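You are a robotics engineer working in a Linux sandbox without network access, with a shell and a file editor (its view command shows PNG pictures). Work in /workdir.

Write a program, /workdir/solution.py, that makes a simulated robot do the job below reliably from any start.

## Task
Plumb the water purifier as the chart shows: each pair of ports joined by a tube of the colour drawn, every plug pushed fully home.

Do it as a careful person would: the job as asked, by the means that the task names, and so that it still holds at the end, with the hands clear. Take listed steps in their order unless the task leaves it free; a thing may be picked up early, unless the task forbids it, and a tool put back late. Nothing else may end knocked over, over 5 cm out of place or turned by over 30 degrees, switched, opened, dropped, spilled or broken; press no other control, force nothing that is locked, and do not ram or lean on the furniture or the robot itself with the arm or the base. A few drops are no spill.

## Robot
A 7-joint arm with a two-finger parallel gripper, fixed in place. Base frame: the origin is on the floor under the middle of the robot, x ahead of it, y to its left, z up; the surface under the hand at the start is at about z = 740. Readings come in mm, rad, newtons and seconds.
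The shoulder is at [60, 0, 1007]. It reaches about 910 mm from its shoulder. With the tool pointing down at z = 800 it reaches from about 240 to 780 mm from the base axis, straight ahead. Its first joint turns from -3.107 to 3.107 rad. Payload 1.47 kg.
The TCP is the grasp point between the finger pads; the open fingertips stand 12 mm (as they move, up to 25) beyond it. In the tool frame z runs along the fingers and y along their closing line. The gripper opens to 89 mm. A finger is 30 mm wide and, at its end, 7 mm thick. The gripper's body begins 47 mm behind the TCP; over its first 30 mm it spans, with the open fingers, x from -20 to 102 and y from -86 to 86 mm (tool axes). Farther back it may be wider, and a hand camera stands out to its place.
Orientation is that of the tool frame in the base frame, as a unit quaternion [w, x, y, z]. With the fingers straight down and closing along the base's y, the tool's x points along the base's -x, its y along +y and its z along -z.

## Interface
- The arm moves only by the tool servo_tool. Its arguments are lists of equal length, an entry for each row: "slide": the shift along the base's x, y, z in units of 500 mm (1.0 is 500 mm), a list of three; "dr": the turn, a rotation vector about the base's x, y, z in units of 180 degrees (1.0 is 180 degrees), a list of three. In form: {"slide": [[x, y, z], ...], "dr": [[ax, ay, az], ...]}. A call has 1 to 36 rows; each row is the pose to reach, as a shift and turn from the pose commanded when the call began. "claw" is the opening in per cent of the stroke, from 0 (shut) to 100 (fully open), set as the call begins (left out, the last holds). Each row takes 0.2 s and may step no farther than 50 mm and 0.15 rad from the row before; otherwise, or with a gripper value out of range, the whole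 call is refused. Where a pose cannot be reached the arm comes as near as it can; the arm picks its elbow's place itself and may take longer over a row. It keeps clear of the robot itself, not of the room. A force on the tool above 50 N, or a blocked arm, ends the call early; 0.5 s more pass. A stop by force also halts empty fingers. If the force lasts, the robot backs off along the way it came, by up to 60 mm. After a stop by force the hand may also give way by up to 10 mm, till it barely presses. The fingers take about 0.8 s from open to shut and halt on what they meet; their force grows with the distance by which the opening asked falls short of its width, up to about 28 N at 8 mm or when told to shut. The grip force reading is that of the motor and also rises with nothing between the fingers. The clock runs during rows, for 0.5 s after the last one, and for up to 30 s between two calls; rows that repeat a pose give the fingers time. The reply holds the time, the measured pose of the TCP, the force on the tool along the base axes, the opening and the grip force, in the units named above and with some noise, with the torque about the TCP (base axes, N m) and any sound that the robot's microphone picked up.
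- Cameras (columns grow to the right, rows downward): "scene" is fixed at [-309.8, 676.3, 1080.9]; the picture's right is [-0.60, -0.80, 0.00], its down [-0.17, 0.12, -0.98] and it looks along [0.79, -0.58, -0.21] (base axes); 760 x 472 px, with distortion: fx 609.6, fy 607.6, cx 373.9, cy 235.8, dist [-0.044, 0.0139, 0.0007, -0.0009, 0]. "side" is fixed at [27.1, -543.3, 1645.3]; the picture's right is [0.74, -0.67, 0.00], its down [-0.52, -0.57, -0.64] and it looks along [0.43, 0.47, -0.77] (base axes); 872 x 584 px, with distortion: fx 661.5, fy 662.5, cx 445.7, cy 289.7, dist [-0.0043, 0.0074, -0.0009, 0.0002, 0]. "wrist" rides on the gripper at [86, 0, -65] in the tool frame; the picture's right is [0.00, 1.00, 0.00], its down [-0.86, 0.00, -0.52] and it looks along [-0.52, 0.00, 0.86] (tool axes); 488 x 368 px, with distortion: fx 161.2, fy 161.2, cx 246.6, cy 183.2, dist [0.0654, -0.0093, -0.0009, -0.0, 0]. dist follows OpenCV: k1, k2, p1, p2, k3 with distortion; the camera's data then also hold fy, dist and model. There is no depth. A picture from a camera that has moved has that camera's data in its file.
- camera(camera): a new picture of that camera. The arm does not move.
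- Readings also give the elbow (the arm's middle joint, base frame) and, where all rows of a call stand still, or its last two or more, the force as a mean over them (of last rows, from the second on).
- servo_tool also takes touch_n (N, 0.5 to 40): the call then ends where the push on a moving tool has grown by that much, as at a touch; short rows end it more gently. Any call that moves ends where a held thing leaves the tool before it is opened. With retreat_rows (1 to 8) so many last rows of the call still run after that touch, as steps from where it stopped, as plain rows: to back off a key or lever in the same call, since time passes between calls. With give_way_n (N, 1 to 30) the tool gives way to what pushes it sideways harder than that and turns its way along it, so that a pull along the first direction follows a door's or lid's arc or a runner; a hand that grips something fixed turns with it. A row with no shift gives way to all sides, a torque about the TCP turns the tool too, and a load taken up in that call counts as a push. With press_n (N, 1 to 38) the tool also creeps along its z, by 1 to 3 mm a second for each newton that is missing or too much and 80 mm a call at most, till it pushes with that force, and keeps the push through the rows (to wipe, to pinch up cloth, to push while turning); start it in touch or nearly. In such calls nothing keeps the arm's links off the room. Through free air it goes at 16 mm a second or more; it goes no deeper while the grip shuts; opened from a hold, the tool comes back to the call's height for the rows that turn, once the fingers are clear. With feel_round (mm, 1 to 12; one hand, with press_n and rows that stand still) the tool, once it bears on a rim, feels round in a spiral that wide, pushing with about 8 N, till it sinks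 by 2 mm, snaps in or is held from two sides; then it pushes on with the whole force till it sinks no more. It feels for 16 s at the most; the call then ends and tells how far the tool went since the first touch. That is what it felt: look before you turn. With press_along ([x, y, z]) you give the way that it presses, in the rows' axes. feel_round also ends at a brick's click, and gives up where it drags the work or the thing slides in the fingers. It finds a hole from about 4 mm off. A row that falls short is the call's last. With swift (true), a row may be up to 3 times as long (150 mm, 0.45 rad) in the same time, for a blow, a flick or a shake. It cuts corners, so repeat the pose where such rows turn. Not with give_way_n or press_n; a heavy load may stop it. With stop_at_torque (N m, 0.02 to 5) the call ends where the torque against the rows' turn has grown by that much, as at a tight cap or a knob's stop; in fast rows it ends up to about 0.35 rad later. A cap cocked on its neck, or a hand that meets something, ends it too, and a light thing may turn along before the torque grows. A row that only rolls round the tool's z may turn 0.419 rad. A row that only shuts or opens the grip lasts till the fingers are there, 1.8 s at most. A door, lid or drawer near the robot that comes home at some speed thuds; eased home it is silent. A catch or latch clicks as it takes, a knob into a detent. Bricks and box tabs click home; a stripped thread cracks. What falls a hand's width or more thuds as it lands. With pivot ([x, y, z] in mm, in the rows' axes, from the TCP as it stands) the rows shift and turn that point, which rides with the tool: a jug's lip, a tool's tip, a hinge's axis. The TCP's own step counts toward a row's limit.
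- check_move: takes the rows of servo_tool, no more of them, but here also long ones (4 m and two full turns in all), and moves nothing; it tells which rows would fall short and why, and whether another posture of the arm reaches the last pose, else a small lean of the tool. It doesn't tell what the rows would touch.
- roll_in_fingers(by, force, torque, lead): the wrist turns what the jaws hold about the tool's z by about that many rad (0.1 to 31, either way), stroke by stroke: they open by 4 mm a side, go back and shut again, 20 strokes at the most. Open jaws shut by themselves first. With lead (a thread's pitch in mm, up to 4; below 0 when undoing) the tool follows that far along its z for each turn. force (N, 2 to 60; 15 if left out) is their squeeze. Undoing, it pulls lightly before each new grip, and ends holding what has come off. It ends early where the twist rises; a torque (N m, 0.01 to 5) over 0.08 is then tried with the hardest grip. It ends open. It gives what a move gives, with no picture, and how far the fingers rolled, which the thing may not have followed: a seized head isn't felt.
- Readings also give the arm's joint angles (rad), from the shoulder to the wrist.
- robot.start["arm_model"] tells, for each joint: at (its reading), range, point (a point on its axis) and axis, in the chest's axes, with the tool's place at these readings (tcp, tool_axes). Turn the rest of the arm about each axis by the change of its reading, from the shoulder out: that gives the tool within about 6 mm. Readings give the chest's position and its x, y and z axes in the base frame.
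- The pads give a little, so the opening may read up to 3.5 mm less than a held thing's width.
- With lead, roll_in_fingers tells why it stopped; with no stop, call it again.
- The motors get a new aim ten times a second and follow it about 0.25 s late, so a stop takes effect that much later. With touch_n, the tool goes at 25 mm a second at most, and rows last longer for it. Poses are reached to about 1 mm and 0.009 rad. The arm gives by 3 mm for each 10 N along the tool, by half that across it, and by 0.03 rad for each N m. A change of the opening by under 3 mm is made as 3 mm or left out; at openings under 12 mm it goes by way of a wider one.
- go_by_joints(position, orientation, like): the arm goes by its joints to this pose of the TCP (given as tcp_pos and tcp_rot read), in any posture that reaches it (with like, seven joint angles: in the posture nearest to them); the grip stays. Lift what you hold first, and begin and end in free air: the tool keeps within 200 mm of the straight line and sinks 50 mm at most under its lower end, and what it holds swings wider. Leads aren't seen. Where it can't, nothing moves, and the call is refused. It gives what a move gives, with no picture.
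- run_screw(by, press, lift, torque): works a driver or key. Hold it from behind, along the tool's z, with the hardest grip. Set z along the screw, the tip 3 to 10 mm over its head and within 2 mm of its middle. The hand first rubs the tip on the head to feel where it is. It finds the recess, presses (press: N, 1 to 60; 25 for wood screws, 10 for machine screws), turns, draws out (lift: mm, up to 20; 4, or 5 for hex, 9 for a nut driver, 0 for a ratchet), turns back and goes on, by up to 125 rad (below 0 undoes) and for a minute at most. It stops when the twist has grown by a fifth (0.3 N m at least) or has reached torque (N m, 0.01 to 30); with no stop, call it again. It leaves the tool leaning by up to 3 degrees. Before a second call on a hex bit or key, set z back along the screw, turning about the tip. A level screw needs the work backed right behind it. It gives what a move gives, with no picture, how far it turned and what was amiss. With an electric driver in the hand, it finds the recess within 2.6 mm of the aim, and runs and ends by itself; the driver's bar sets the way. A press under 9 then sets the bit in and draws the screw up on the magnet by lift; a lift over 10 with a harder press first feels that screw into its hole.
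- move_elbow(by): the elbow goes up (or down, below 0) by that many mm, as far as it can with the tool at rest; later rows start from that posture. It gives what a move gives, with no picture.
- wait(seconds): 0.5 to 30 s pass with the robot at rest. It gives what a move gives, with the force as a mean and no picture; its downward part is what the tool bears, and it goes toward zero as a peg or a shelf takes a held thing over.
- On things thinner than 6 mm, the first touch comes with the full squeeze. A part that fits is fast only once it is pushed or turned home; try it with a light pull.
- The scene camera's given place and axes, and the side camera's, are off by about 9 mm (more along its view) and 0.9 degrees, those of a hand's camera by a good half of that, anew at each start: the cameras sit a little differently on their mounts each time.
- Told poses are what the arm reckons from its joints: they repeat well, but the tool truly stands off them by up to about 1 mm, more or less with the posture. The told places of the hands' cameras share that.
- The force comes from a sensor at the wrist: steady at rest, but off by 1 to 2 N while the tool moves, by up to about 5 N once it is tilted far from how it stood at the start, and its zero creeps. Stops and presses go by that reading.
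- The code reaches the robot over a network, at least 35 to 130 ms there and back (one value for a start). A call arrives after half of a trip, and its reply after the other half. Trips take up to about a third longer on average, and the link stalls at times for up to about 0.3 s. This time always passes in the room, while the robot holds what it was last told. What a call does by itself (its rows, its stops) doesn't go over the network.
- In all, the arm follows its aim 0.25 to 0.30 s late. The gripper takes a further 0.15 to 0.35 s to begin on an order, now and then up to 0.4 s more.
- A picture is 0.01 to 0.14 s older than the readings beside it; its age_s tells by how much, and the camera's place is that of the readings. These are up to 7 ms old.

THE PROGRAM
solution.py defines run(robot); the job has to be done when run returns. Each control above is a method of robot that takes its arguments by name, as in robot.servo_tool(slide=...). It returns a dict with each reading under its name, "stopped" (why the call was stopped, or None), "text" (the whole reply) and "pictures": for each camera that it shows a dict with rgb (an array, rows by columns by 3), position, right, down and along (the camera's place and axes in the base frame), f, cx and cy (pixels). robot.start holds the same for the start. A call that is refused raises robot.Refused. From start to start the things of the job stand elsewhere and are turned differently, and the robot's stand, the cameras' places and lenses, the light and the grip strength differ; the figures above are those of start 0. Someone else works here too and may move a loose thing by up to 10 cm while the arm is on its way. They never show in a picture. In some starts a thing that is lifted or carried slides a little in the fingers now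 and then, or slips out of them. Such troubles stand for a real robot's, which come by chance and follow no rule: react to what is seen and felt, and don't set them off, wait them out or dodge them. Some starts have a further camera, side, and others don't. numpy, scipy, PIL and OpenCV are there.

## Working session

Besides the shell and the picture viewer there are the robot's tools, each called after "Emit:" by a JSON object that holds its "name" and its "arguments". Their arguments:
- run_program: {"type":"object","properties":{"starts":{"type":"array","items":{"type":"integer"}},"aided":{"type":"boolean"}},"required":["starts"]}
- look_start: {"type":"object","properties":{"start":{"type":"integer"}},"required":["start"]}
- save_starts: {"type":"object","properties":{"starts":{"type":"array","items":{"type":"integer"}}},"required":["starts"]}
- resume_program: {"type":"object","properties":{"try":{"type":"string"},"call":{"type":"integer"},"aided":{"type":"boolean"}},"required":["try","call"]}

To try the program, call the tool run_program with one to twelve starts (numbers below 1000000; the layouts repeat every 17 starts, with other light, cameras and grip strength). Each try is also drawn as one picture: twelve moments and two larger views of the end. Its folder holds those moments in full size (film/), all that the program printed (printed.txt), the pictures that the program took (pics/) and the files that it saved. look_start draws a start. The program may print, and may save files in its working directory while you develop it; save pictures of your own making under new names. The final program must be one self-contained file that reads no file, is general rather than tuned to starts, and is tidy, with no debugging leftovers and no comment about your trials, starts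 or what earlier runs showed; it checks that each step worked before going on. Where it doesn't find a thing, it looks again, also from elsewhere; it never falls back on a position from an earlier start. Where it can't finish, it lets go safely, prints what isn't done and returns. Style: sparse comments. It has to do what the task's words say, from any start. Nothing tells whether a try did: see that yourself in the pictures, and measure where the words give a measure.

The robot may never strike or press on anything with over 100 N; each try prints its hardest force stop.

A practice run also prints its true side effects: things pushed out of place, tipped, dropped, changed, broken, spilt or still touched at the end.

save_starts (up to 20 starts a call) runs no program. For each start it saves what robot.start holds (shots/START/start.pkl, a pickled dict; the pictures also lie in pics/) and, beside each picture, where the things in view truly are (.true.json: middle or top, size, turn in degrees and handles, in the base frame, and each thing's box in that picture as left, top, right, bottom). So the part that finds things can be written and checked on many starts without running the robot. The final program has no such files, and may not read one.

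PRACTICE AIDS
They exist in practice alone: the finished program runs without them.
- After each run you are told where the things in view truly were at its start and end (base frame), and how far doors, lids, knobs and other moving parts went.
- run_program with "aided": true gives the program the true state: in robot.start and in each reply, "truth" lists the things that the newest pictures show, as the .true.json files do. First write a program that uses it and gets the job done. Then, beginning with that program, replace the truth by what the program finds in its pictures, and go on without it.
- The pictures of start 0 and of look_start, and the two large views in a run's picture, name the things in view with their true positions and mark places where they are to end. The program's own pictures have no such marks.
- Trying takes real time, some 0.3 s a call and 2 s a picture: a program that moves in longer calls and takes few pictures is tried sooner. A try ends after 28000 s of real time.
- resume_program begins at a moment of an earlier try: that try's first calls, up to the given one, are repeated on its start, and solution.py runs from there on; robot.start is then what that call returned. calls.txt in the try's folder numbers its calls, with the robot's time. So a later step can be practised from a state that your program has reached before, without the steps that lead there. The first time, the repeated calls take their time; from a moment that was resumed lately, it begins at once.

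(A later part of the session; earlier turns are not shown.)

```bash
cd /workdir && wc -l src/*.py && ls runs | tail -20
```

```text
  254 src/a_core.py
  144 src/b_ports.py
  285 src/c_tubes.py
  182 src/d_room.py
  679 src/e_job.py
 1544 total
025_start109
025_start110
025_start115
026_start115
027_start115
028_start115
029_start115
030_start115
031_start115
032_start105
033_start105
034_start105
035_start104
035_start106
035_start107
035_start108
035_start111
035_start112
035_start113
035_start114
```

```bash
cd /workdir && cat src/e_job.py
```

```text
# The chart: colour, the port that takes the first plug, the port that takes the second.
LINKS = (("black", "DRAIN", "RESTRICTOR OUT"), ("black", "WASTE", "RESTRICTOR IN"),
         ("white", "SEDIMENT OUT", "CARBON IN"), ("blue", "MEMBRANE OUT", "TASTE IN"),
         ("red", "SEDIMENT IN", "SUPPLY"), ("white", "CARBON OUT", "PUMP IN"),
         ("white", "MEMBRANE IN", "PUMP OUT"), ("blue", "TASTE OUT", "FAUCET"))
# The first port of each pair is hard to reach once the tube from the second stands.
BETTER_AFTER = {"SEDIMENT OUT": "DRAIN", "MEMBRANE OUT": "WASTE"}

# A plug is held by the fingers' corner, slanting across them, so that it can be both
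# lifted off the table and pushed straight down.
SLANT = 50 * DEG
UPRIGHT = SLANT - 90 * DEG
HELD_STEM = np.array([np.cos(SLANT), 0, np.sin(SLANT)])
HELD_DEPTH = np.array([np.sin(SLANT), 0, -np.cos(SLANT)])
CORNER, FINGERTIP = np.array([-15.0, 0, 25]), np.array([0.0, 0, 25])
TABLE_GRIP = CORNER + 3 * HELD_STEM + 6 * HELD_DEPTH
AIR_GRIP = CORNER + 2 * HELD_STEM + 9 * HELD_DEPTH
TO_TIP = SLEEVE / 2 + STEM
CARRY_TILT = -20 * DEG
# The point of the fingers that bears on a plug's shoulder, and their tilt: flat, or with an edge.
PUSHES = (((-3, 0, 25), -20 * DEG), ((13.5, 0, 25), -30 * DEG))
TAP_STEP, NO_TOUCH = 2.3, 9.0
DOWN = [0, 0, -1]

Fetch = collections.namedtuple("Fetch", "cost link heading centre stem grip opening")


def claw_for(opening):
    return float(min(100, opening / 0.888))


def pushing_pose(port, heading, attempt=0):
    point, tilt = PUSHES[attempt % 2]
    return pose_with(point, port + (SLEEVE + 9 + 1.5 * attempt) * UP, heading, tilt, heading)


class Job:
    def __init__(self, robot):
        self.robot, self.arm, self.posture = robot, Arm(robot), Posture(robot.start)
        plate, views = find_ports(self.arm)
        self.room = Room(plate)
        self.set_plate(plate)
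        self.palette = Palette(views, self.ports)
        for view in views:
            view.maps = self.palette.maps(view, 0.3)
            self.room.take_in(view)
        self.height = self.room.centre[2] + 165
        self.todo, self.begun = list(LINKS), []
        self.plugged, self.home = {}, set()
        self.misses, self.bad_headings, self.tries = [], [], collections.Counter()
        self.inspected = False

    # The purifier stands loose on the table

    def set_plate(self, plate):
        self.plate, self.ports = plate, dict(zip(PORTS, places_of(plate)))
        self.room.set_ports(self.ports)

    def inspect(self):
        """Looks over all ports: the plate may have slid, and a port whose hole shows has lost its plug."""
        holes = np.zeros((0, 3))
        for side in (1, -1):
            middle = self.room.centre + side * 160 * self.room.left
            self.travel(self.posture.tucked(pose_with(CAMERA, middle + 280 * UP, self.inward(middle) + np.pi, 14 * DEG)), claw=100)
            holes = np.vstack([holes, find_holes(self.arm.look(), middle, 230, 170)])
        if len(holes):
            self.set_plate(slid_plate(self.plate, holes, np.array([0.5 if name in self.plugged else 1 for name in PORTS])))
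            for name in [name for name in self.plugged if span(self.ports[name] - holes).min() < 2.5]:
                print("a plug has come out of", name)
                del self.plugged[name]
                self.home.discard(name)
        self.inspected = True

    # Moving about

    def look(self, blur=0.3):
        view = self.arm.look()
        view.maps = self.palette.maps(view, blur)
        return view

    def joints(self):
        return np.array(self.arm.reply["joint angles"], float)

    def slack(self, poses):
        return self.posture.along(self.joints(), poses, self.room)

    def in_reach(self, poses):
        stride = -(-len(poses) // 36)
        return "would fall short" not in self.robot.check_move(**self.arm.rows(poses[::-stride][::-1])[1])["text"]

    def go(self, poses, **options):
        stopped = self.arm.follow(poses, **options)
        if stopped or np.linalg.norm(self.arm.tcp - poses[-1][:3]) > 6:
            raise Setback(f"a move ended early: {stopped}")

    def ways_to(self, start, goal, **spacing):
        """Paths that pass over everything on the table, the shortest first."""
        hand = hand_points(89)
        for height, pulled_in in itertools.product((self.height, self.height + 70), (0, 1)):
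            corners = [self.posture.tucked(np.r_[pose[:2], max(pose[2], height), pose[3:]]) for pose in (start, goal)]
            if pulled_in:
                middle = (corners[0] + corners[1]) / 2
                corners.insert(1, np.r_[middle[:2] * 480 / span(middle), middle[2:4], 0])
            aloft = self.posture.through(corners, **spacing)
            if self.room.gap(corners[:1] + aloft, hand, self.room.chart) > 5:
                yield ([start] + self.posture.through([start, corners[0]], **spacing) + aloft
                       + self.posture.through([corners[-1], goal], **spacing))

    def travel(self, goal, **options):
        for attempt in range(3):
            if attempt:
                self.rise(inward=attempt > 1)
                self.straighten(always=True)
            for way in self.ways_to(self.arm.pose, goal, step=70, turn=0.22):
                if self.slack(way) > 0:
                    return self.go(way[1:] + way[-1:], swift=True, **options)
        raise Setback("no way to a pose")

    def rise(self, inward=False):
        pose, side = self.arm.pose, bearing(self.arm.pose)
        corners = [pose, self.posture.tucked(np.r_[pose[:2], max(pose[2], self.height), pose[3:]])]
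        if inward:
            corners.append(np.r_[450 * level(side) + (self.height + 30) * UP, np.clip(pose[3], side - 2.5, side + 2.5), 0])
        self.arm.follow(self.posture.through(corners))

    def straighten(self, always=False):
        """Brings the elbow back on top, since it wanders as the hand turns."""
        joints = self.posture.upright(self.arm.pose)
        if joints is not None and np.abs(joints - self.joints()).max() > (0.1 if always else 0.55):
            self.arm.repose(joints)

    def side_of(self, point):
        return np.sign((point - self.room.centre) @ self.room.left)

    def inward(self, point):
        return bearing(self.room.left * -self.side_of(point))

    # Choosing a tube

    def side_view(self, side, attempt):
        ahead, out, above = ((20, 345, 255), (20, 440, 255), (-50, 290, 255), (120, 330, 275))[attempt % 4]
        spot = self.room.centre + ahead * self.room.ahead + side * out * self.room.left
        for nearer in (0, 50, 100, 150):
            pose = pose_with(CAMERA, spot - nearer * level(bearing(spot)) + UP * above,
                             bearing(self.room.left * side), 14 * DEG)
            if self.posture.ease(pose) > 0.4:
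                break
        return spot, pose

    def view_side(self, side, attempt):
        spot, pose = self.side_view(side, attempt)
        self.travel(pose, claw=100)
        self.straighten()
        view = self.look()
        self.room.take_in(view)
        colours = {COLOURS.index(link[0]) for link in self.todo}
        grid = Grid(np.r_[spot[:2], self.room.table + 7], 330, 260, 1.5)
        return lying_tubes(view, grid, colours) or (lying_tubes(view, grid, colours, whole=False) if attempt else [])

    def grips(self, centre, stem, clutter):
        """Ways to take a lying plug for plugging in, as (cost, pose, opening), the best first."""
        options = []
        for askew, opening in ((0, 30), (0, 21), (10, 27), (-10, 27), (20, 31), (-20, 31)):
            pose = pose_with(TABLE_GRIP, centre, bearing(stem) + askew * DEG, SLANT)
            fixed = self.room.gap([pose, self.hover(pose)], hand_points(opening))
            loose = min(self.room.gap([pose], hand_points(w), clutter) for w in (14, opening))
            if fixed > 4 and loose > 0.5:
                cost = 0.4 * abs(askew) + (opening < 25) + max(0, 12 - fixed) + 3 * max(0, 4 - loose)
                cost += 0.5 * max(0, 10 - self.room.gap([pose], hand_points(opening), self.room.arches))
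                options.append((cost, pose, opening))
        return sorted(options, key=lambda option: option[0])

    def hover(self, pose):
        return self.posture.tucked(shifted(pose, 50 * UP - 55 * np.sin(pose[4]) * level(pose[3])), 625)

    def crowding(self, port, heading, grip):
        """What it costs to work at a port with this heading, for the finished tubes in the way and for failures."""
        poses = [pose_with(grip, port + UP * 17, heading, UPRIGHT), pushing_pose(port - UP * 7, heading)]
        if self.room.gap(poses, hand_points(25), self.room.chart) < 10:
            return 1000
        hand = hand_points(20)
        gaps = [self.room.gap(poses, hand[k::8], self.room.arches) for k in range(8)]
        failures = sum(span(port - at) < 1 and abs(wrap(heading - bad)) < 20 * DEG for at, bad in self.bad_headings)
        return np.mean([3 * max(0, 12 - gap) for gap in gaps]) + 12 * failures

    def ways_in(self, link):
        """The best (cost, link, heading) for a first plug. The tube then droops away from the hand."""
        options, turns = [], (0, 15, -15, 30, -30, 45, -45) + (180,) * (link[0] in ("red", "blue"))
        for swapped, turn in itertools.product((0, 1), turns):
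            order = (link[0], link[1 + swapped], link[2 - swapped])
            port = self.ports[order[1]]
            heading = self.inward(port) + turn * DEG
            options.append((self.crowding(port, heading, TABLE_GRIP) + 0.35 * abs(turn) + 12 * swapped, order, heading))
        ways = []
        for cost, order, heading in sorted(options):
            if len(ways) > 1 and cost > sorted(ways)[1][0]:
                break
            port = self.ports[order[1]]
            ease = self.posture.ease(pose_with(TABLE_GRIP, port + TO_TIP * UP, heading, UPRIGHT))
            cost += 40 * max(0, 0.2 - ease) + self.second_cost(order, port - 181 * level(heading) + 71 * UP,
                                                              unit(-level(heading) - 0.37 * UP))
            if ease > 0 and cost < 500:
                ways.append((cost, order, heading))
        return sorted(ways)[:2]

    def carry_path(self, grip, port, heading):
        """From a lying plug to above its port. The stem keeps a lean while it turns, so that the tube trails."""
        beside = self.room.centre + self.side_of(grip[:3]) * 290 * self.room.left - 30 * self.room.ahead
        lifted = self.posture.tucked(shifted(grip, 55 * UP + 10 * level(grip[3])), 625)
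        near = pose_with(TABLE_GRIP, port + (TO_TIP + 14) * UP, heading, UPRIGHT)
        half_way = grip[3] + np.clip(near[3] - grip[3], -70 * DEG, 70 * DEG)
        aloft = [pose_with(TABLE_GRIP, np.r_[place[:2], self.height + 10], turn, CARRY_TILT, turn)
                 for place, turn in (((beside + grip[:3]) / 2, half_way), (port, near[3]))] + [shifted(near, 90 * UP)]
        corners = [grip, lifted] + [self.posture.tucked(pose) for pose in aloft] + [near]
        return [self.posture.through(pair) for pair in zip(corners, corners[1:])]

    def plan_fetch(self, tube, ways_in, clutter):
        options = []
        for centre, stem, clarity in zip(tube.plugs, tube.stems, tube.clarity):
            doubt = 25 * sum(span(centre - miss) < 12 for miss in self.misses) + 20 * max(0, 1 - clarity)
            for (cost, pose, opening), (extra, link, heading) in itertools.product(self.grips(centre, stem, clutter), ways_in):
                turn = abs(pose_with(TABLE_GRIP, self.ports[link[1]], heading, UPRIGHT)[3] - pose[3])
                cost += doubt + extra - ways_in[0][0] + 12 * max(0, turn - 2.5)
                if clarity > 0.6 and cost < 60:
                    options.append(Fetch(cost, link, heading, centre, stem, pose, opening))
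        plans = []
        for plan in sorted(options, key=lambda option: option.cost):
            if plans and plan.cost > min(other.cost for other in plans):
                break
            legs = self.carry_path(plan.grip, self.ports[plan.link[1]], plan.heading)
            if self.room.gap(sum(legs[:3], []), hand_points(14)) < 4:
                continue
            for way in self.ways_to(self.arm.pose, self.hover(plan.grip), step=70, turn=0.22):
                slack = self.slack(way + between(way[-1], plan.grip) + sum(legs, []))
                if slack > 0:
                    plans.append(plan._replace(cost=plan.cost + 40 * max(0, 0.25 - slack)))
                    break
        return min(plans, key=lambda plan: plan.cost, default=None)

    def choose(self, tubes):
        """The tube to take next and the plan for it; no plan if it has to be laid elsewhere first."""
        choices, ways = [], {}
        for tube, link in itertools.product(tubes, self.todo):
            if link[0] == COLOURS[tube.colour]:
                cost = 2 * self.todo.index(link) + 100 * tube.covered + 30 * (tube.clarity.min() < 0.45)
                cost += 90 * (self.side_of(self.ports[link[1]]) != self.side_of(tube.plugs.mean(0)))
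                early = any(BETTER_AFTER.get(link[1]) in other for other in self.todo)
                missed = sum(span(tube.line - miss).min() < 12 for miss in self.misses)
                choices.append((cost + 70 * early + 25 * self.tries[link], tube, link))
                choices.append((cost + (45 if early and tube.covering else 65 + 70 * early) + 25 * missed, tube, None))
        best = (np.inf, None, None)
        for cost, tube, link in sorted(choices, key=lambda choice: choice[0]):
            if cost < best[0] and not link:
                best = (cost, tube, None)
            elif cost < best[0]:
                ways[link] = ways.get(link) or self.ways_in(link)
                plan = self.plan_fetch(tube, ways[link], self.room.clutter([t for t in tubes if t is not tube]))
                if plan and cost + plan.cost < best[0]:
                    best = (cost + plan.cost, tube, plan)
        return best[1:]

    # Taking a lying tube

    def close_on(self, pose, opening, least, most):
        self.go(self.arm.route(shifted(pose, 22 * UP), step=15), claw=claw_for(opening), touch_n=12)
        if self.arm.follow(self.arm.route(pose, step=6), touch_n=5) and self.arm.tcp[2] > pose[2] + 2.5:
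            raise Setback("the fingers met something on the way down")
        self.arm.rest(1, claw=0)
        if not least < self.arm.width < most:
            raise Setback(f"the fingers closed to {self.arm.width:.0f} mm")

    def find_again(self, colour, centre, stem):
        found, way, clarity = lying_plug(self.look(0.9), colour, centre, stem)
        if clarity < 0.55 or span(found - centre) > 7:
            raise Setback("the plug is no longer where it lay")
        return found, way

    def lay_out(self, tube, others):
        """Moves a tube with upright fingers to where one of its plugs can be taken."""
        clutter = self.room.clutter(others)
        holds = []
        for end, back, opening in itertools.product((0, 1), (15, 60, 80, 110, 145), (30, 22)):
< truncated lines 283-391 >
...depths}
            if max(dips.values()) > 1.5 or len(touches) > 10:
                break
        near = max(dips, key=dips.get) + np.arange(-1, 2)
        weights = [max(dips.get(i, 0), 0) for i in near]
        return TAP_STEP * np.average(near, weights=weights) if max(weights) > 0.9 else None

    def press_in(self, aim, unsure):
        """Presses the held plug in, if `unsure` only where it dips; tells whether it then holds against a light tug."""
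        arm, snaps = self.arm, self.arm.snaps
        depth, free = self.tap(aim)
        if not unsure or 3 < depth < NO_TOUCH:
            arm.rest(8, press_n=20, press_along=DOWN, give_way_n=2)
            sunk = aim[2] - arm.tcp[2] - depth
            arm.rest(4, press_n=1.5, press_along=DOWN, give_way_n=2)
            for _ in range(3 * (sunk > 1.2)):
                if arm.snaps == snaps:
                    arm.follow([shifted(arm.pose, np.clip((arm.force - free)[2] + 3.5, 2, 9) / 2.2 * UP)] * 3)
                if arm.snaps > snaps or (arm.force - free)[2] < -1.5:
                    return True
        self.lift(aim)
        return False

    def seat(self, name, grip):
        heading, snaps = self.arm.pose[3], self.arm.snaps
        for attempt, aside in enumerate((0, 0, 0, 2.2, -2.2, 0)):
            tip, hole = self.sight(self.ports[name], grip)
            spot = hole + aside * level(heading + np.pi / 2)
            ahead = self.feel_for_mouth(tip, spot, heading) if attempt else -0.5
            if ahead is not None and self.press_in(self.aim(tip, spot, heading, ahead), unsure=not attempt):
                self.plugged[name], self.inspected = heading, False
                self.home |= {name} if self.arm.snaps > snaps else set()
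                return
            self.go(self.arm.route(shifted(self.aim(tip, hole, heading), 14 * UP)))
        self.bad_headings.append((self.ports[name], heading))
        raise Setback("the plug did not go in")

    def push_home(self, name):
        """Closes round the tube and pushes on the plug's shoulder until the plug snaps home."""
        arm, snaps = self.arm, self.arm.snaps
        for attempt in range(3):
            arm.rest(1, claw=claw_for(26))
            arm.sync()
            arm.move(shifted(arm.pose, 3 * UP), pushing_pose(self.ports[name], self.plugged[name], attempt))
            arm.rest(1, claw=0)
            if arm.width < 2.5:
                del self.plugged[name]
                raise Setback("the plug is not in its port")
            if arm.width > 9:
                continue
            for force, rows in ((22, 7), (31, 4), (38, 6)):
                if arm.snaps == snaps:
                    arm.rest(rows, press_n=force, press_along=DOWN, give_way_n=1)
            for _ in range(5):
                if arm.snaps == snaps and 25 < arm.force[2] < 47:
                    arm.follow([shifted(arm.pose, np.r_[0.1 * arm.force[:2], -1.3])] * 2)
            arm.rest(5, press_n=3, press_along=DOWN, give_way_n=1)
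            if arm.snaps > snaps:
                self.home.add(name)
                return

    def finish_plug(self, name):
        arm = self.arm
        if name not in self.home:
            self.push_home(name)
        arm.rest(1, claw=claw_for(30))
        arm.sync()
        arm.move(shifted(arm.pose, 22 * UP + 32 * level(arm.pose[3])))

    def push_again(self, name):
        heading = self.plugged[name]
        self.travel(shifted(pushing_pose(self.ports[name], heading), 15 * UP + 45 * level(heading)), claw=claw_for(30))
        self.finish_plug(name)

    def first_plug(self, plan):
        link = plan.link
        self.misses.append(plan.centre)
        self.travel(self.hover(plan.grip), claw=claw_for(plan.opening))
        found, way = self.find_again(COLOURS.index(link[0]), plan.centre, plan.stem)
        grip = pose_with(TABLE_GRIP, found, plan.grip[3] + bearing(way) - bearing(plan.stem), SLANT, plan.grip[3])
        path = sum(self.carry_path(grip, self.ports[link[1]], plan.heading), [])
        if not self.in_reach([grip] + path):
            self.bad_headings.append((self.ports[link[1]], plan.heading))
            raise Setback("the arm cannot follow the way to the port")
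        self.close_on(grip, plan.opening, 11, 16.5)
        try:
            self.go(path)
            self.seat(link[1], TABLE_GRIP)
        except Setback:
            self.back_along([shifted(grip, 6 * UP)] + path)
            raise
        self.misses.pop()
        self.begun.append(link)
        self.finish_plug(link[1])

    def back_along(self, path):
        """Takes a plug that is still in the fingers back to where it came from."""
        if self.arm.width > 2.5:
            nearest = np.argmin(np.linalg.norm((np.array(path) - self.arm.pose) * [1, 1, 1, 200, 200], axis=1))
            self.arm.move(*path[nearest::-1])

    # The second plug

    def find_free_end(self, link):
        """The free plug of a standing tube, and how well it was seen. White is ignored against the cartridges."""
        port, outward, best = self.ports[link[1]], self.plugged[link[1]] + np.pi, (None, None, 0)
        for turn, beyond, above, tilt in ((0, 100, 310, 16), (0, 260, 230, -10), (180, 100, 310, 16), (90, 130, 270, 10),
                                          (-90, 130, 270, 10)):
            heading = outward + turn * DEG
            pose = self.posture.tucked(pose_with(CAMERA, port + beyond * level(heading) + above * UP, heading, tilt * DEG))
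            if self.posture.ease(pose) > 0.1 and self.room.gap([pose], hand_points(89)) > 20:
                self.travel(pose, claw=100)
                self.straighten()
                view = self.look()
                view.blank(view.maps[COLOURS.index("white")], self.room.cartridges)
                best = max(best, standing_tube([view], COLOURS.index(link[0]), port, self.misses), key=lambda fit: fit[2])
                if best[2] > 2.3:
                    break
        return best

    def air_grip(self, port, centre, stem, near=None):
        heading = bearing(stem + 0.6 * stem[2] ** 2 * level(bearing(centre - port)))
        return pose_with(AIR_GRIP, centre, heading, SLANT + np.arctan2(stem[2], stem @ level(heading)), near)

    def stereo_views(self, grip):
        """Two poses that show the plug which `grip` would take, from its tube's side and from across."""
        places = point_of(grip, [AIR_GRIP + along * HELD_STEM + off * HELD_DEPTH for along, off in ((-142, 156), (-35, 170))])
        return [max((pose_with(CAMERA, place, grip[3], grip[4] + lean * DEG, grip[3]) for lean in (0, 15, -8)),
                    key=lambda pose: min(self.posture.ease(pose), 0.3)) for place in places]

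    def lead_in(self, start, grip):
        return self.posture.through([start, np.r_[point_of(grip, 25 * HELD_DEPTH), grip[3:]], grip], step=25)

    def arch_path(self, grip, first, second, heading):
        """Swings the held plug round the first port and over, stem down, to above the second."""
        start = point_of(grip, AIR_GRIP)
        swing = wrap(bearing(second - first) - bearing(start - first))
        near = pose_with(AIR_GRIP, second + (TO_TIP + 14) * UP, heading, UPRIGHT, heading)
        limit = max(620, *(np.linalg.norm(self.posture.stretch(pose)) for pose in (grip, near)))
        count = int(max(12, np.hypot(heading - grip[3], UPRIGHT - grip[4]) / 0.11, abs(swing) / 0.1))
        corners = [grip]
        for u in np.arange(1, count + 1) / count:
            radius = span(start - first) + (span(second - first) - span(start - first)) * u
            at = first + radius * level(bearing(start - first) + swing * u)
            at[2] = start[2] + (second[2] + 100 - start[2]) * u + 45 * np.sin(np.pi * u)
            angles = grip[3:] + (near[3:] - grip[3:]) * u
            corners.append(self.posture.tucked(pose_with(AIR_GRIP, at, *angles, angles[0]), limit))
        return self.posture.through(corners + [near], step=25)

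    def plan_arch(self, link, joints, lead):
        """The cost and the path to the second port that twists the tube least and keeps clear of the others."""
        grip, first, second = lead[-1], self.ports[link[1]], self.ports[link[2]]
        untwisted = grip[3] + 2 * wrap(bearing(second - first) - bearing(point_of(grip, AIR_GRIP) - first))
        options, best = [], (np.inf, None)
        for heading in bearing(second) + np.arange(-165, 166, 15) * DEG:
            over_own = max(0, np.cos(heading - bearing(first - second)) - 0.1)
            options.append((8 * (heading - untwisted) ** 2 + 60 * over_own + self.crowding(second, heading, AIR_GRIP), heading))
        if self.room.gap(lead, hand_points(50)) > 4 and self.posture.along(joints, lead, self.room) > 0:
            for cost, heading in sorted(options):
                if cost < min(best[0], 200):
                    path = self.arch_path(grip, first, second, heading)
                    slack = self.posture.along(joints, lead + path, self.room)
                    if slack > 0 and self.room.gap(path, hand_points(14)) > 4:
                        best = min(best, (cost + 40 * max(0, 0.15 - slack), path), key=lambda plan: plan[0])
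        return best

    def second_cost(self, link, centre, stem):
        """What it will cost to take a free plug from this place to its port."""
        grip = self.air_grip(self.ports[link[1]], centre, stem)
        views = self.stereo_views(grip)
        joints = self.posture.upright(views[0])
        if joints is None:
            return np.inf
        return self.plan_arch(link, joints, between(*views) + self.lead_in(views[1], grip))[0]

    def steer(self, name, start):
        """With the shut fingers, pushes a standing tube round its port from the bearing `start` to its due side."""
        port, goal = self.ports[name], self.plugged[name] + np.pi
        turn = wrap(goal - start)
        bearings = start + np.sign(turn) * np.arange(-35 * DEG, abs(turn), 8 * DEG)
        for tilt in (0, 20, -20):
            path = [pose_with(FINGERTIP, port + 90 * level(b) + 58 * UP, bearing(port), tilt * DEG) for b in bearings]
            if min(map(self.posture.ease, path)) > 0.1 and self.room.gap(path, hand_points(0)) > 8:
                self.travel(self.posture.tucked(shifted(path[0], 80 * UP)), claw=0)
                self.arm.move(*path, path[-1], touch_n=5)
                self.arm.rest(15)
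                return self.rise()

    def second_plug(self, link):
        arm, colour, first = self.arm, COLOURS.index(link[0]), self.ports[link[1]]
        centre, stem, value = self.find_free_end(link)
        if value < 1.7:
            for start in (10, -10):
                self.steer(link[1], self.plugged[link[1]] + start * DEG)
            raise Setback("the tube's free end was not found")
        astray = abs(wrap(bearing(first - centre) - self.plugged[link[1]])) / DEG
        if astray > 110 or astray > 20 and (self.tries[link] % 3 == 0 or self.second_cost(link, centre, stem) > 80):
            self.steer(link[1], bearing(centre - first))
            raise Setback("the tube's free end had swung out of reach")
        self.misses.append(centre)
        views = []
        for k in range(2):
            pose = self.stereo_views(self.air_grip(first, centre, stem, arm.pose[3] if views else None))[k]
            if views:
                self.go(arm.route(pose))
            else:
                self.travel(pose)
                self.straighten(always=True)
            views.append(self.look(0.8))
            centre, stem, clarity = hanging_plug(views, colour, first, centre, stem)
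            if clarity < 0.9:
                raise Setback("the free plug was not seen clearly")
        grip = self.air_grip(first, centre, stem, arm.pose[3])
        lead = self.lead_in(arm.pose, grip)
        _, path = self.plan_arch(link, self.joints(), lead)
        if not path or not self.in_reach(lead + path):
            self.bad_headings += [(self.ports[link[2]], path[-1][3])] * 2 if path else []
            raise Setback("no way to bend the tube to its second port")
        self.go(lead, claw=claw_for(50))
        arm.rest(1, claw=0)
        if not 11 < arm.width < 16.5:
            raise Setback(f"the fingers closed to {arm.width:.0f} mm")
        self.misses.pop()
        try:
            self.go(path)
            self.seat(link[2], AIR_GRIP)
        except Setback:
            self.back_along([grip] + path)
            raise
        self.finish_plug(link[2])

    # The whole job

    def recover(self, setback):
        print("retrying:", setback)
        self.arm.sync()
        self.arm.rest(1, claw=claw_for(max(32, self.arm.width)))
        self.arm.move(shifted(self.arm.pose, 25 * axes_of(*self.arm.pose[3:]) @ HELD_DEPTH))
        self.rise()

    def fetch(self, side):
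        tubes = self.view_side(side, (self.tries[side] - 1) // 2)
        tube, plan = self.choose(tubes)
        if plan:
            self.tries.update(link for link in LINKS if plan.link[1] in link)
            self.first_plug(plan)
            self.tries[side] = self.tries[plan.link] = 0
        elif tube:
            self.lay_out(tube, [other for other in tubes if other is not tube])

    def steps(self):
        """What remains to be done, as (rank, method, argument): begun work first, unless it keeps failing."""
        self.begun = [link if link[1] in self.plugged else (link[0], link[2], link[1])
                      for link in self.begun if set(link) & set(self.plugged)]
        self.todo = [link for link in LINKS if not set(link) & set(self.plugged)]
        self.room.set_arches([link for link in self.begun if link[2] in self.plugged])
        steps = [(2 * self.tries[name] - 4, self.push_again, name) for name in self.plugged if name not in self.home]
        steps += [(self.tries[link] - 5, self.second_plug, link) for link in self.begun if link[2] not in self.plugged]
        sides = [self.side_of(self.ports[link[1]]) for link in self.todo]
        if sides:
            steps += [(self.tries[side] / 2 + 1.2 * (side != sides[0]) + 2 * (side not in sides), self.fetch, side)
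                      for side in (-1, 1)]
        return [step for step in steps if step[0] < 6]

    def attempt(self, method, *arguments):
        try:
            method(*arguments)
        except Setback as setback:
            self.recover(setback)
            return False
        return True

    def work(self):
        while steps := self.steps():
            _, method, argument = min(steps, key=lambda step: step[0])
            self.tries[argument] += 1
            if not self.attempt(method, argument) or not self.steps():
                self.attempt(self.inspect)
        self.rise()
        for link in LINKS:
            if not set(link[1:]) <= self.home:
                print("not done: the {} tube from {} to {}".format(*link))


def run(robot):
    try:
        Job(robot).work()
    except Setback as setback:
        print("the job is not done:", setback)
```

```bash
cd /workdir && sed -n 278,396p src/e_job.py
```

```text
    def lay_out(self, tube, others):
        """Moves a tube with upright fingers to where one of its plugs can be taken."""
        clutter = self.room.clutter(others)
        holds = []
        for end, back, opening in itertools.product((0, 1), (15, 60, 80, 110, 145), (30, 22)):
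            line = tube.line[::-1] if end else tube.line
            k = round(back / 2)
            spot, way = np.r_[line[k, :2], self.room.table + 1.2], unit(line[k - 4] - line[k + 4])
            for flip in (0, np.pi):
                pose = pose_with(FINGERTIP, spot, bearing(way) + flip, 0)
                fixed = self.room.gap([pose], hand_points(opening))
                loose = min(self.room.gap([pose], hand_points(w), clutter) for w in (6, 14, opening))
                if fixed > 3 and loose > 0.5 and self.posture.ease(pose) > 0:
                    cost = 0.1 * back + max(0, 12 - fixed) + 3 * max(0, 4 - loose) + (opening < 25)
                    cost += 25 * sum(span(spot - miss) < 12 for miss in self.misses) + 10 * (tube.clarity[end] < 0.6)
                    holds.append((cost, pose, opening, way, back, end))
        for _, pose, opening, way, back, end in sorted(holds, key=lambda hold: hold[0])[:12]:
            path = self.plan_lay_down(pose, way, back, clutter)
            if path:
                break
        else:
            self.misses.append(tube.plugs[0])
            raise Setback("a tube cannot be reached")
        self.misses.append(pose[:3])
        self.travel(self.hover(pose), claw=claw_for(opening + 20))
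        view = self.look(0.9)
        side = np.cross(UP, way)
        stretch = point_of(pose, FINGERTIP) + UP * 4 + np.arange(-20, 21, 5)[:, None] * way
        shifts = np.arange(-6, 6.1, 0.5)
        match = tube_match(view, tube.colour, stretch + shifts[:, None, None] * side).mean(1)
        if match.max() < 0.2:
            raise Setback("the tube is no longer where it lay")
        self.close_on(shifted(pose, side * shifts[np.argmax(match - 0.005 * shifts ** 2)]), opening, 3, 17)
        self.go(path)
        self.arm.rest(1, claw=claw_for(30))
        self.rise()

    def plan_lay_down(self, hold, way, back, clutter):
        """A path that takes a tube, held `back` from its tip, to a free place that suits the arm."""
        room = self.room
        spots = room.grid.points[::20, ::20][room.margin[::20, ::20] > 45] + 7 * UP
        spots = spots[(span(spots - hold[:3]) < 380) & (span(spots) > 330)]
        turns = np.arange(-180, 180, 20) * DEG
        stems = level(bearing(way) + turns)
        lines = spots[:, None, None] - np.arange(-28, 265, 15)[:, None] * stems[None, :, None]
        margin = room.margin[room.cells(lines)]
        apart = clutter[0][0][room.cells(lines)] if clutter else np.full(margin.shape, 99.0)
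        cost = (0.04 * span(spots - hold[:3])[:, None] + 6 * np.abs(turns) + 0.05 * np.abs(span(spots) - 520)[:, None]
                + 0.2 * np.maximum(0, 90 - margin[..., :12].min(-1)) + 25 * (apart.min(-1) < 10))
        inward = -self.side_of(hold[:3]) * np.pi / 2
        cost += 12 * np.maximum(0, np.abs(wrap(bearing(stems) - bearing(hold)) + bearing(hold) - inward) - 2.2)
        cost[(margin.min(-1) < 30) | (apart[..., :5].min(-1) < 35) | (span(lines).min(-1) < 280)] = np.inf
        for i, j in np.array(np.unravel_index(np.argsort(cost, axis=None), cost.shape)).T[:250]:
            if cost[i, j] == np.inf:
                break
            grips = self.grips(spots[i], stems[j], clutter)
            if not grips or grips[0][0] > 1 or self.posture.ease(grips[0][1]) < 0.35:
                continue
            down = pose_with(FINGERTIP, spots[i] - (back - 15) * stems[j] - 5 * UP, 0, 0)
            down[3] = hold[3] + turns[j]
            lift, slide = (175, 60) if back < 100 else (110, 0)
            corners = [hold, shifted(hold, 40 * UP), shifted(hold, lift * UP),
                       shifted(down, lift * UP - slide * stems[j]), shifted(down, 25 * UP), down]
            path = sum((between(a, b, step=30) for a, b in zip(corners, corners[1:])), [])
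            if abs(down[3] - bearing(down)) > 165 * DEG or room.gap(path, hand_points(22)) < 3:
                continue
            for approach in self.ways_to(self.arm.pose, hold, step=70, turn=0.22):
                if self.slack(approach + path) > 0:
                    return path
        return None

    # Plugging in

    def sight(self, port, grip):
        """The held plug's tip in the tool's frame and the port's hole, as one picture shows them."""
        if not 11 < self.arm.width < 16.5:
            raise Setback("the plug left the fingers")
        view = self.arm.look()
        hole, clarity = hole_beside(view, port, view.tool[:, 1])
        if (clarity < 0.25 or np.abs(hole - port).max() > 3) and not self.inspected:
            raise Setback("the port is not where it was")
        return held_plug(view, grip, HELD_STEM) + TO_TIP * HELD_STEM, hole if clarity > 0.25 else port

    def aim(self, tip, spot, heading, ahead=0):
        """The pose that stands the held plug on `spot`, if it has tipped in the fingers so that this lies `ahead`."""
        hand, lean = hand_points(14), ahead / (TO_TIP + 10)
        tip = tip - ahead * HELD_DEPTH - TO_TIP * (1 - np.cos(lean)) * HELD_STEM
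        for share in (1, 0.7, 0.4, 0):
            pose = pose_with(tip, spot, heading, UPRIGHT + share * lean, heading)
            if self.room.gap([shifted(pose, -14 * UP)], hand[hand[:, 2] < -40]) > 3 and self.posture.ease(pose) > 0:
                break
        return pose

    def tap(self, aim):
        """Lowers the held plug till it touches; gives its depth below the aim and the force in free air."""
        self.go(self.arm.route(shifted(aim, 5 * UP)))
        free = self.arm.force
        self.arm.follow(self.arm.route(shifted(aim, -(NO_TOUCH + 1.5) * UP), step=2), touch_n=4)
        return aim[2] - self.arm.tcp[2], free

    def lift(self, aim):
        self.go(self.arm.route(np.r_[self.arm.pose[:2], max(aim[2], self.arm.pose[2]) + 3.5, aim[3:]]))

    def feel_for_mouth(self, tip, spot, heading):
        """Taps along the line on which the plug can tip. The mouth is a dip with the port's rim on both sides."""
        depths, touches = {}, []
        for k in sorted(range(-10, 11), key=abs):
            if touches and min(abs(k - i) for i in touches) > 3:
                continue
            aim = self.aim(tip, spot, heading, k * TAP_STEP)
            depths[k] = min(self.tap(aim)[0], NO_TOUCH)
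            self.lift(aim)
            touches += [k] * bool(depths[k] < NO_TOUCH)
            dips = {i: depths[i] - max(min(depths.get(i + side * n, 99) for n in (1, 2)) for side in (-1, 1)) for i in depths}
            if max(dips.values()) > 1.5 or len(touches) > 10:
                break
        near = max(dips, key=dips.get) + np.arange(-1, 2)
        weights = [max(dips.get(i, 0), 0) for i in near]
        return TAP_STEP * np.average(near, weights=weights) if max(weights) > 0.9 else None
```

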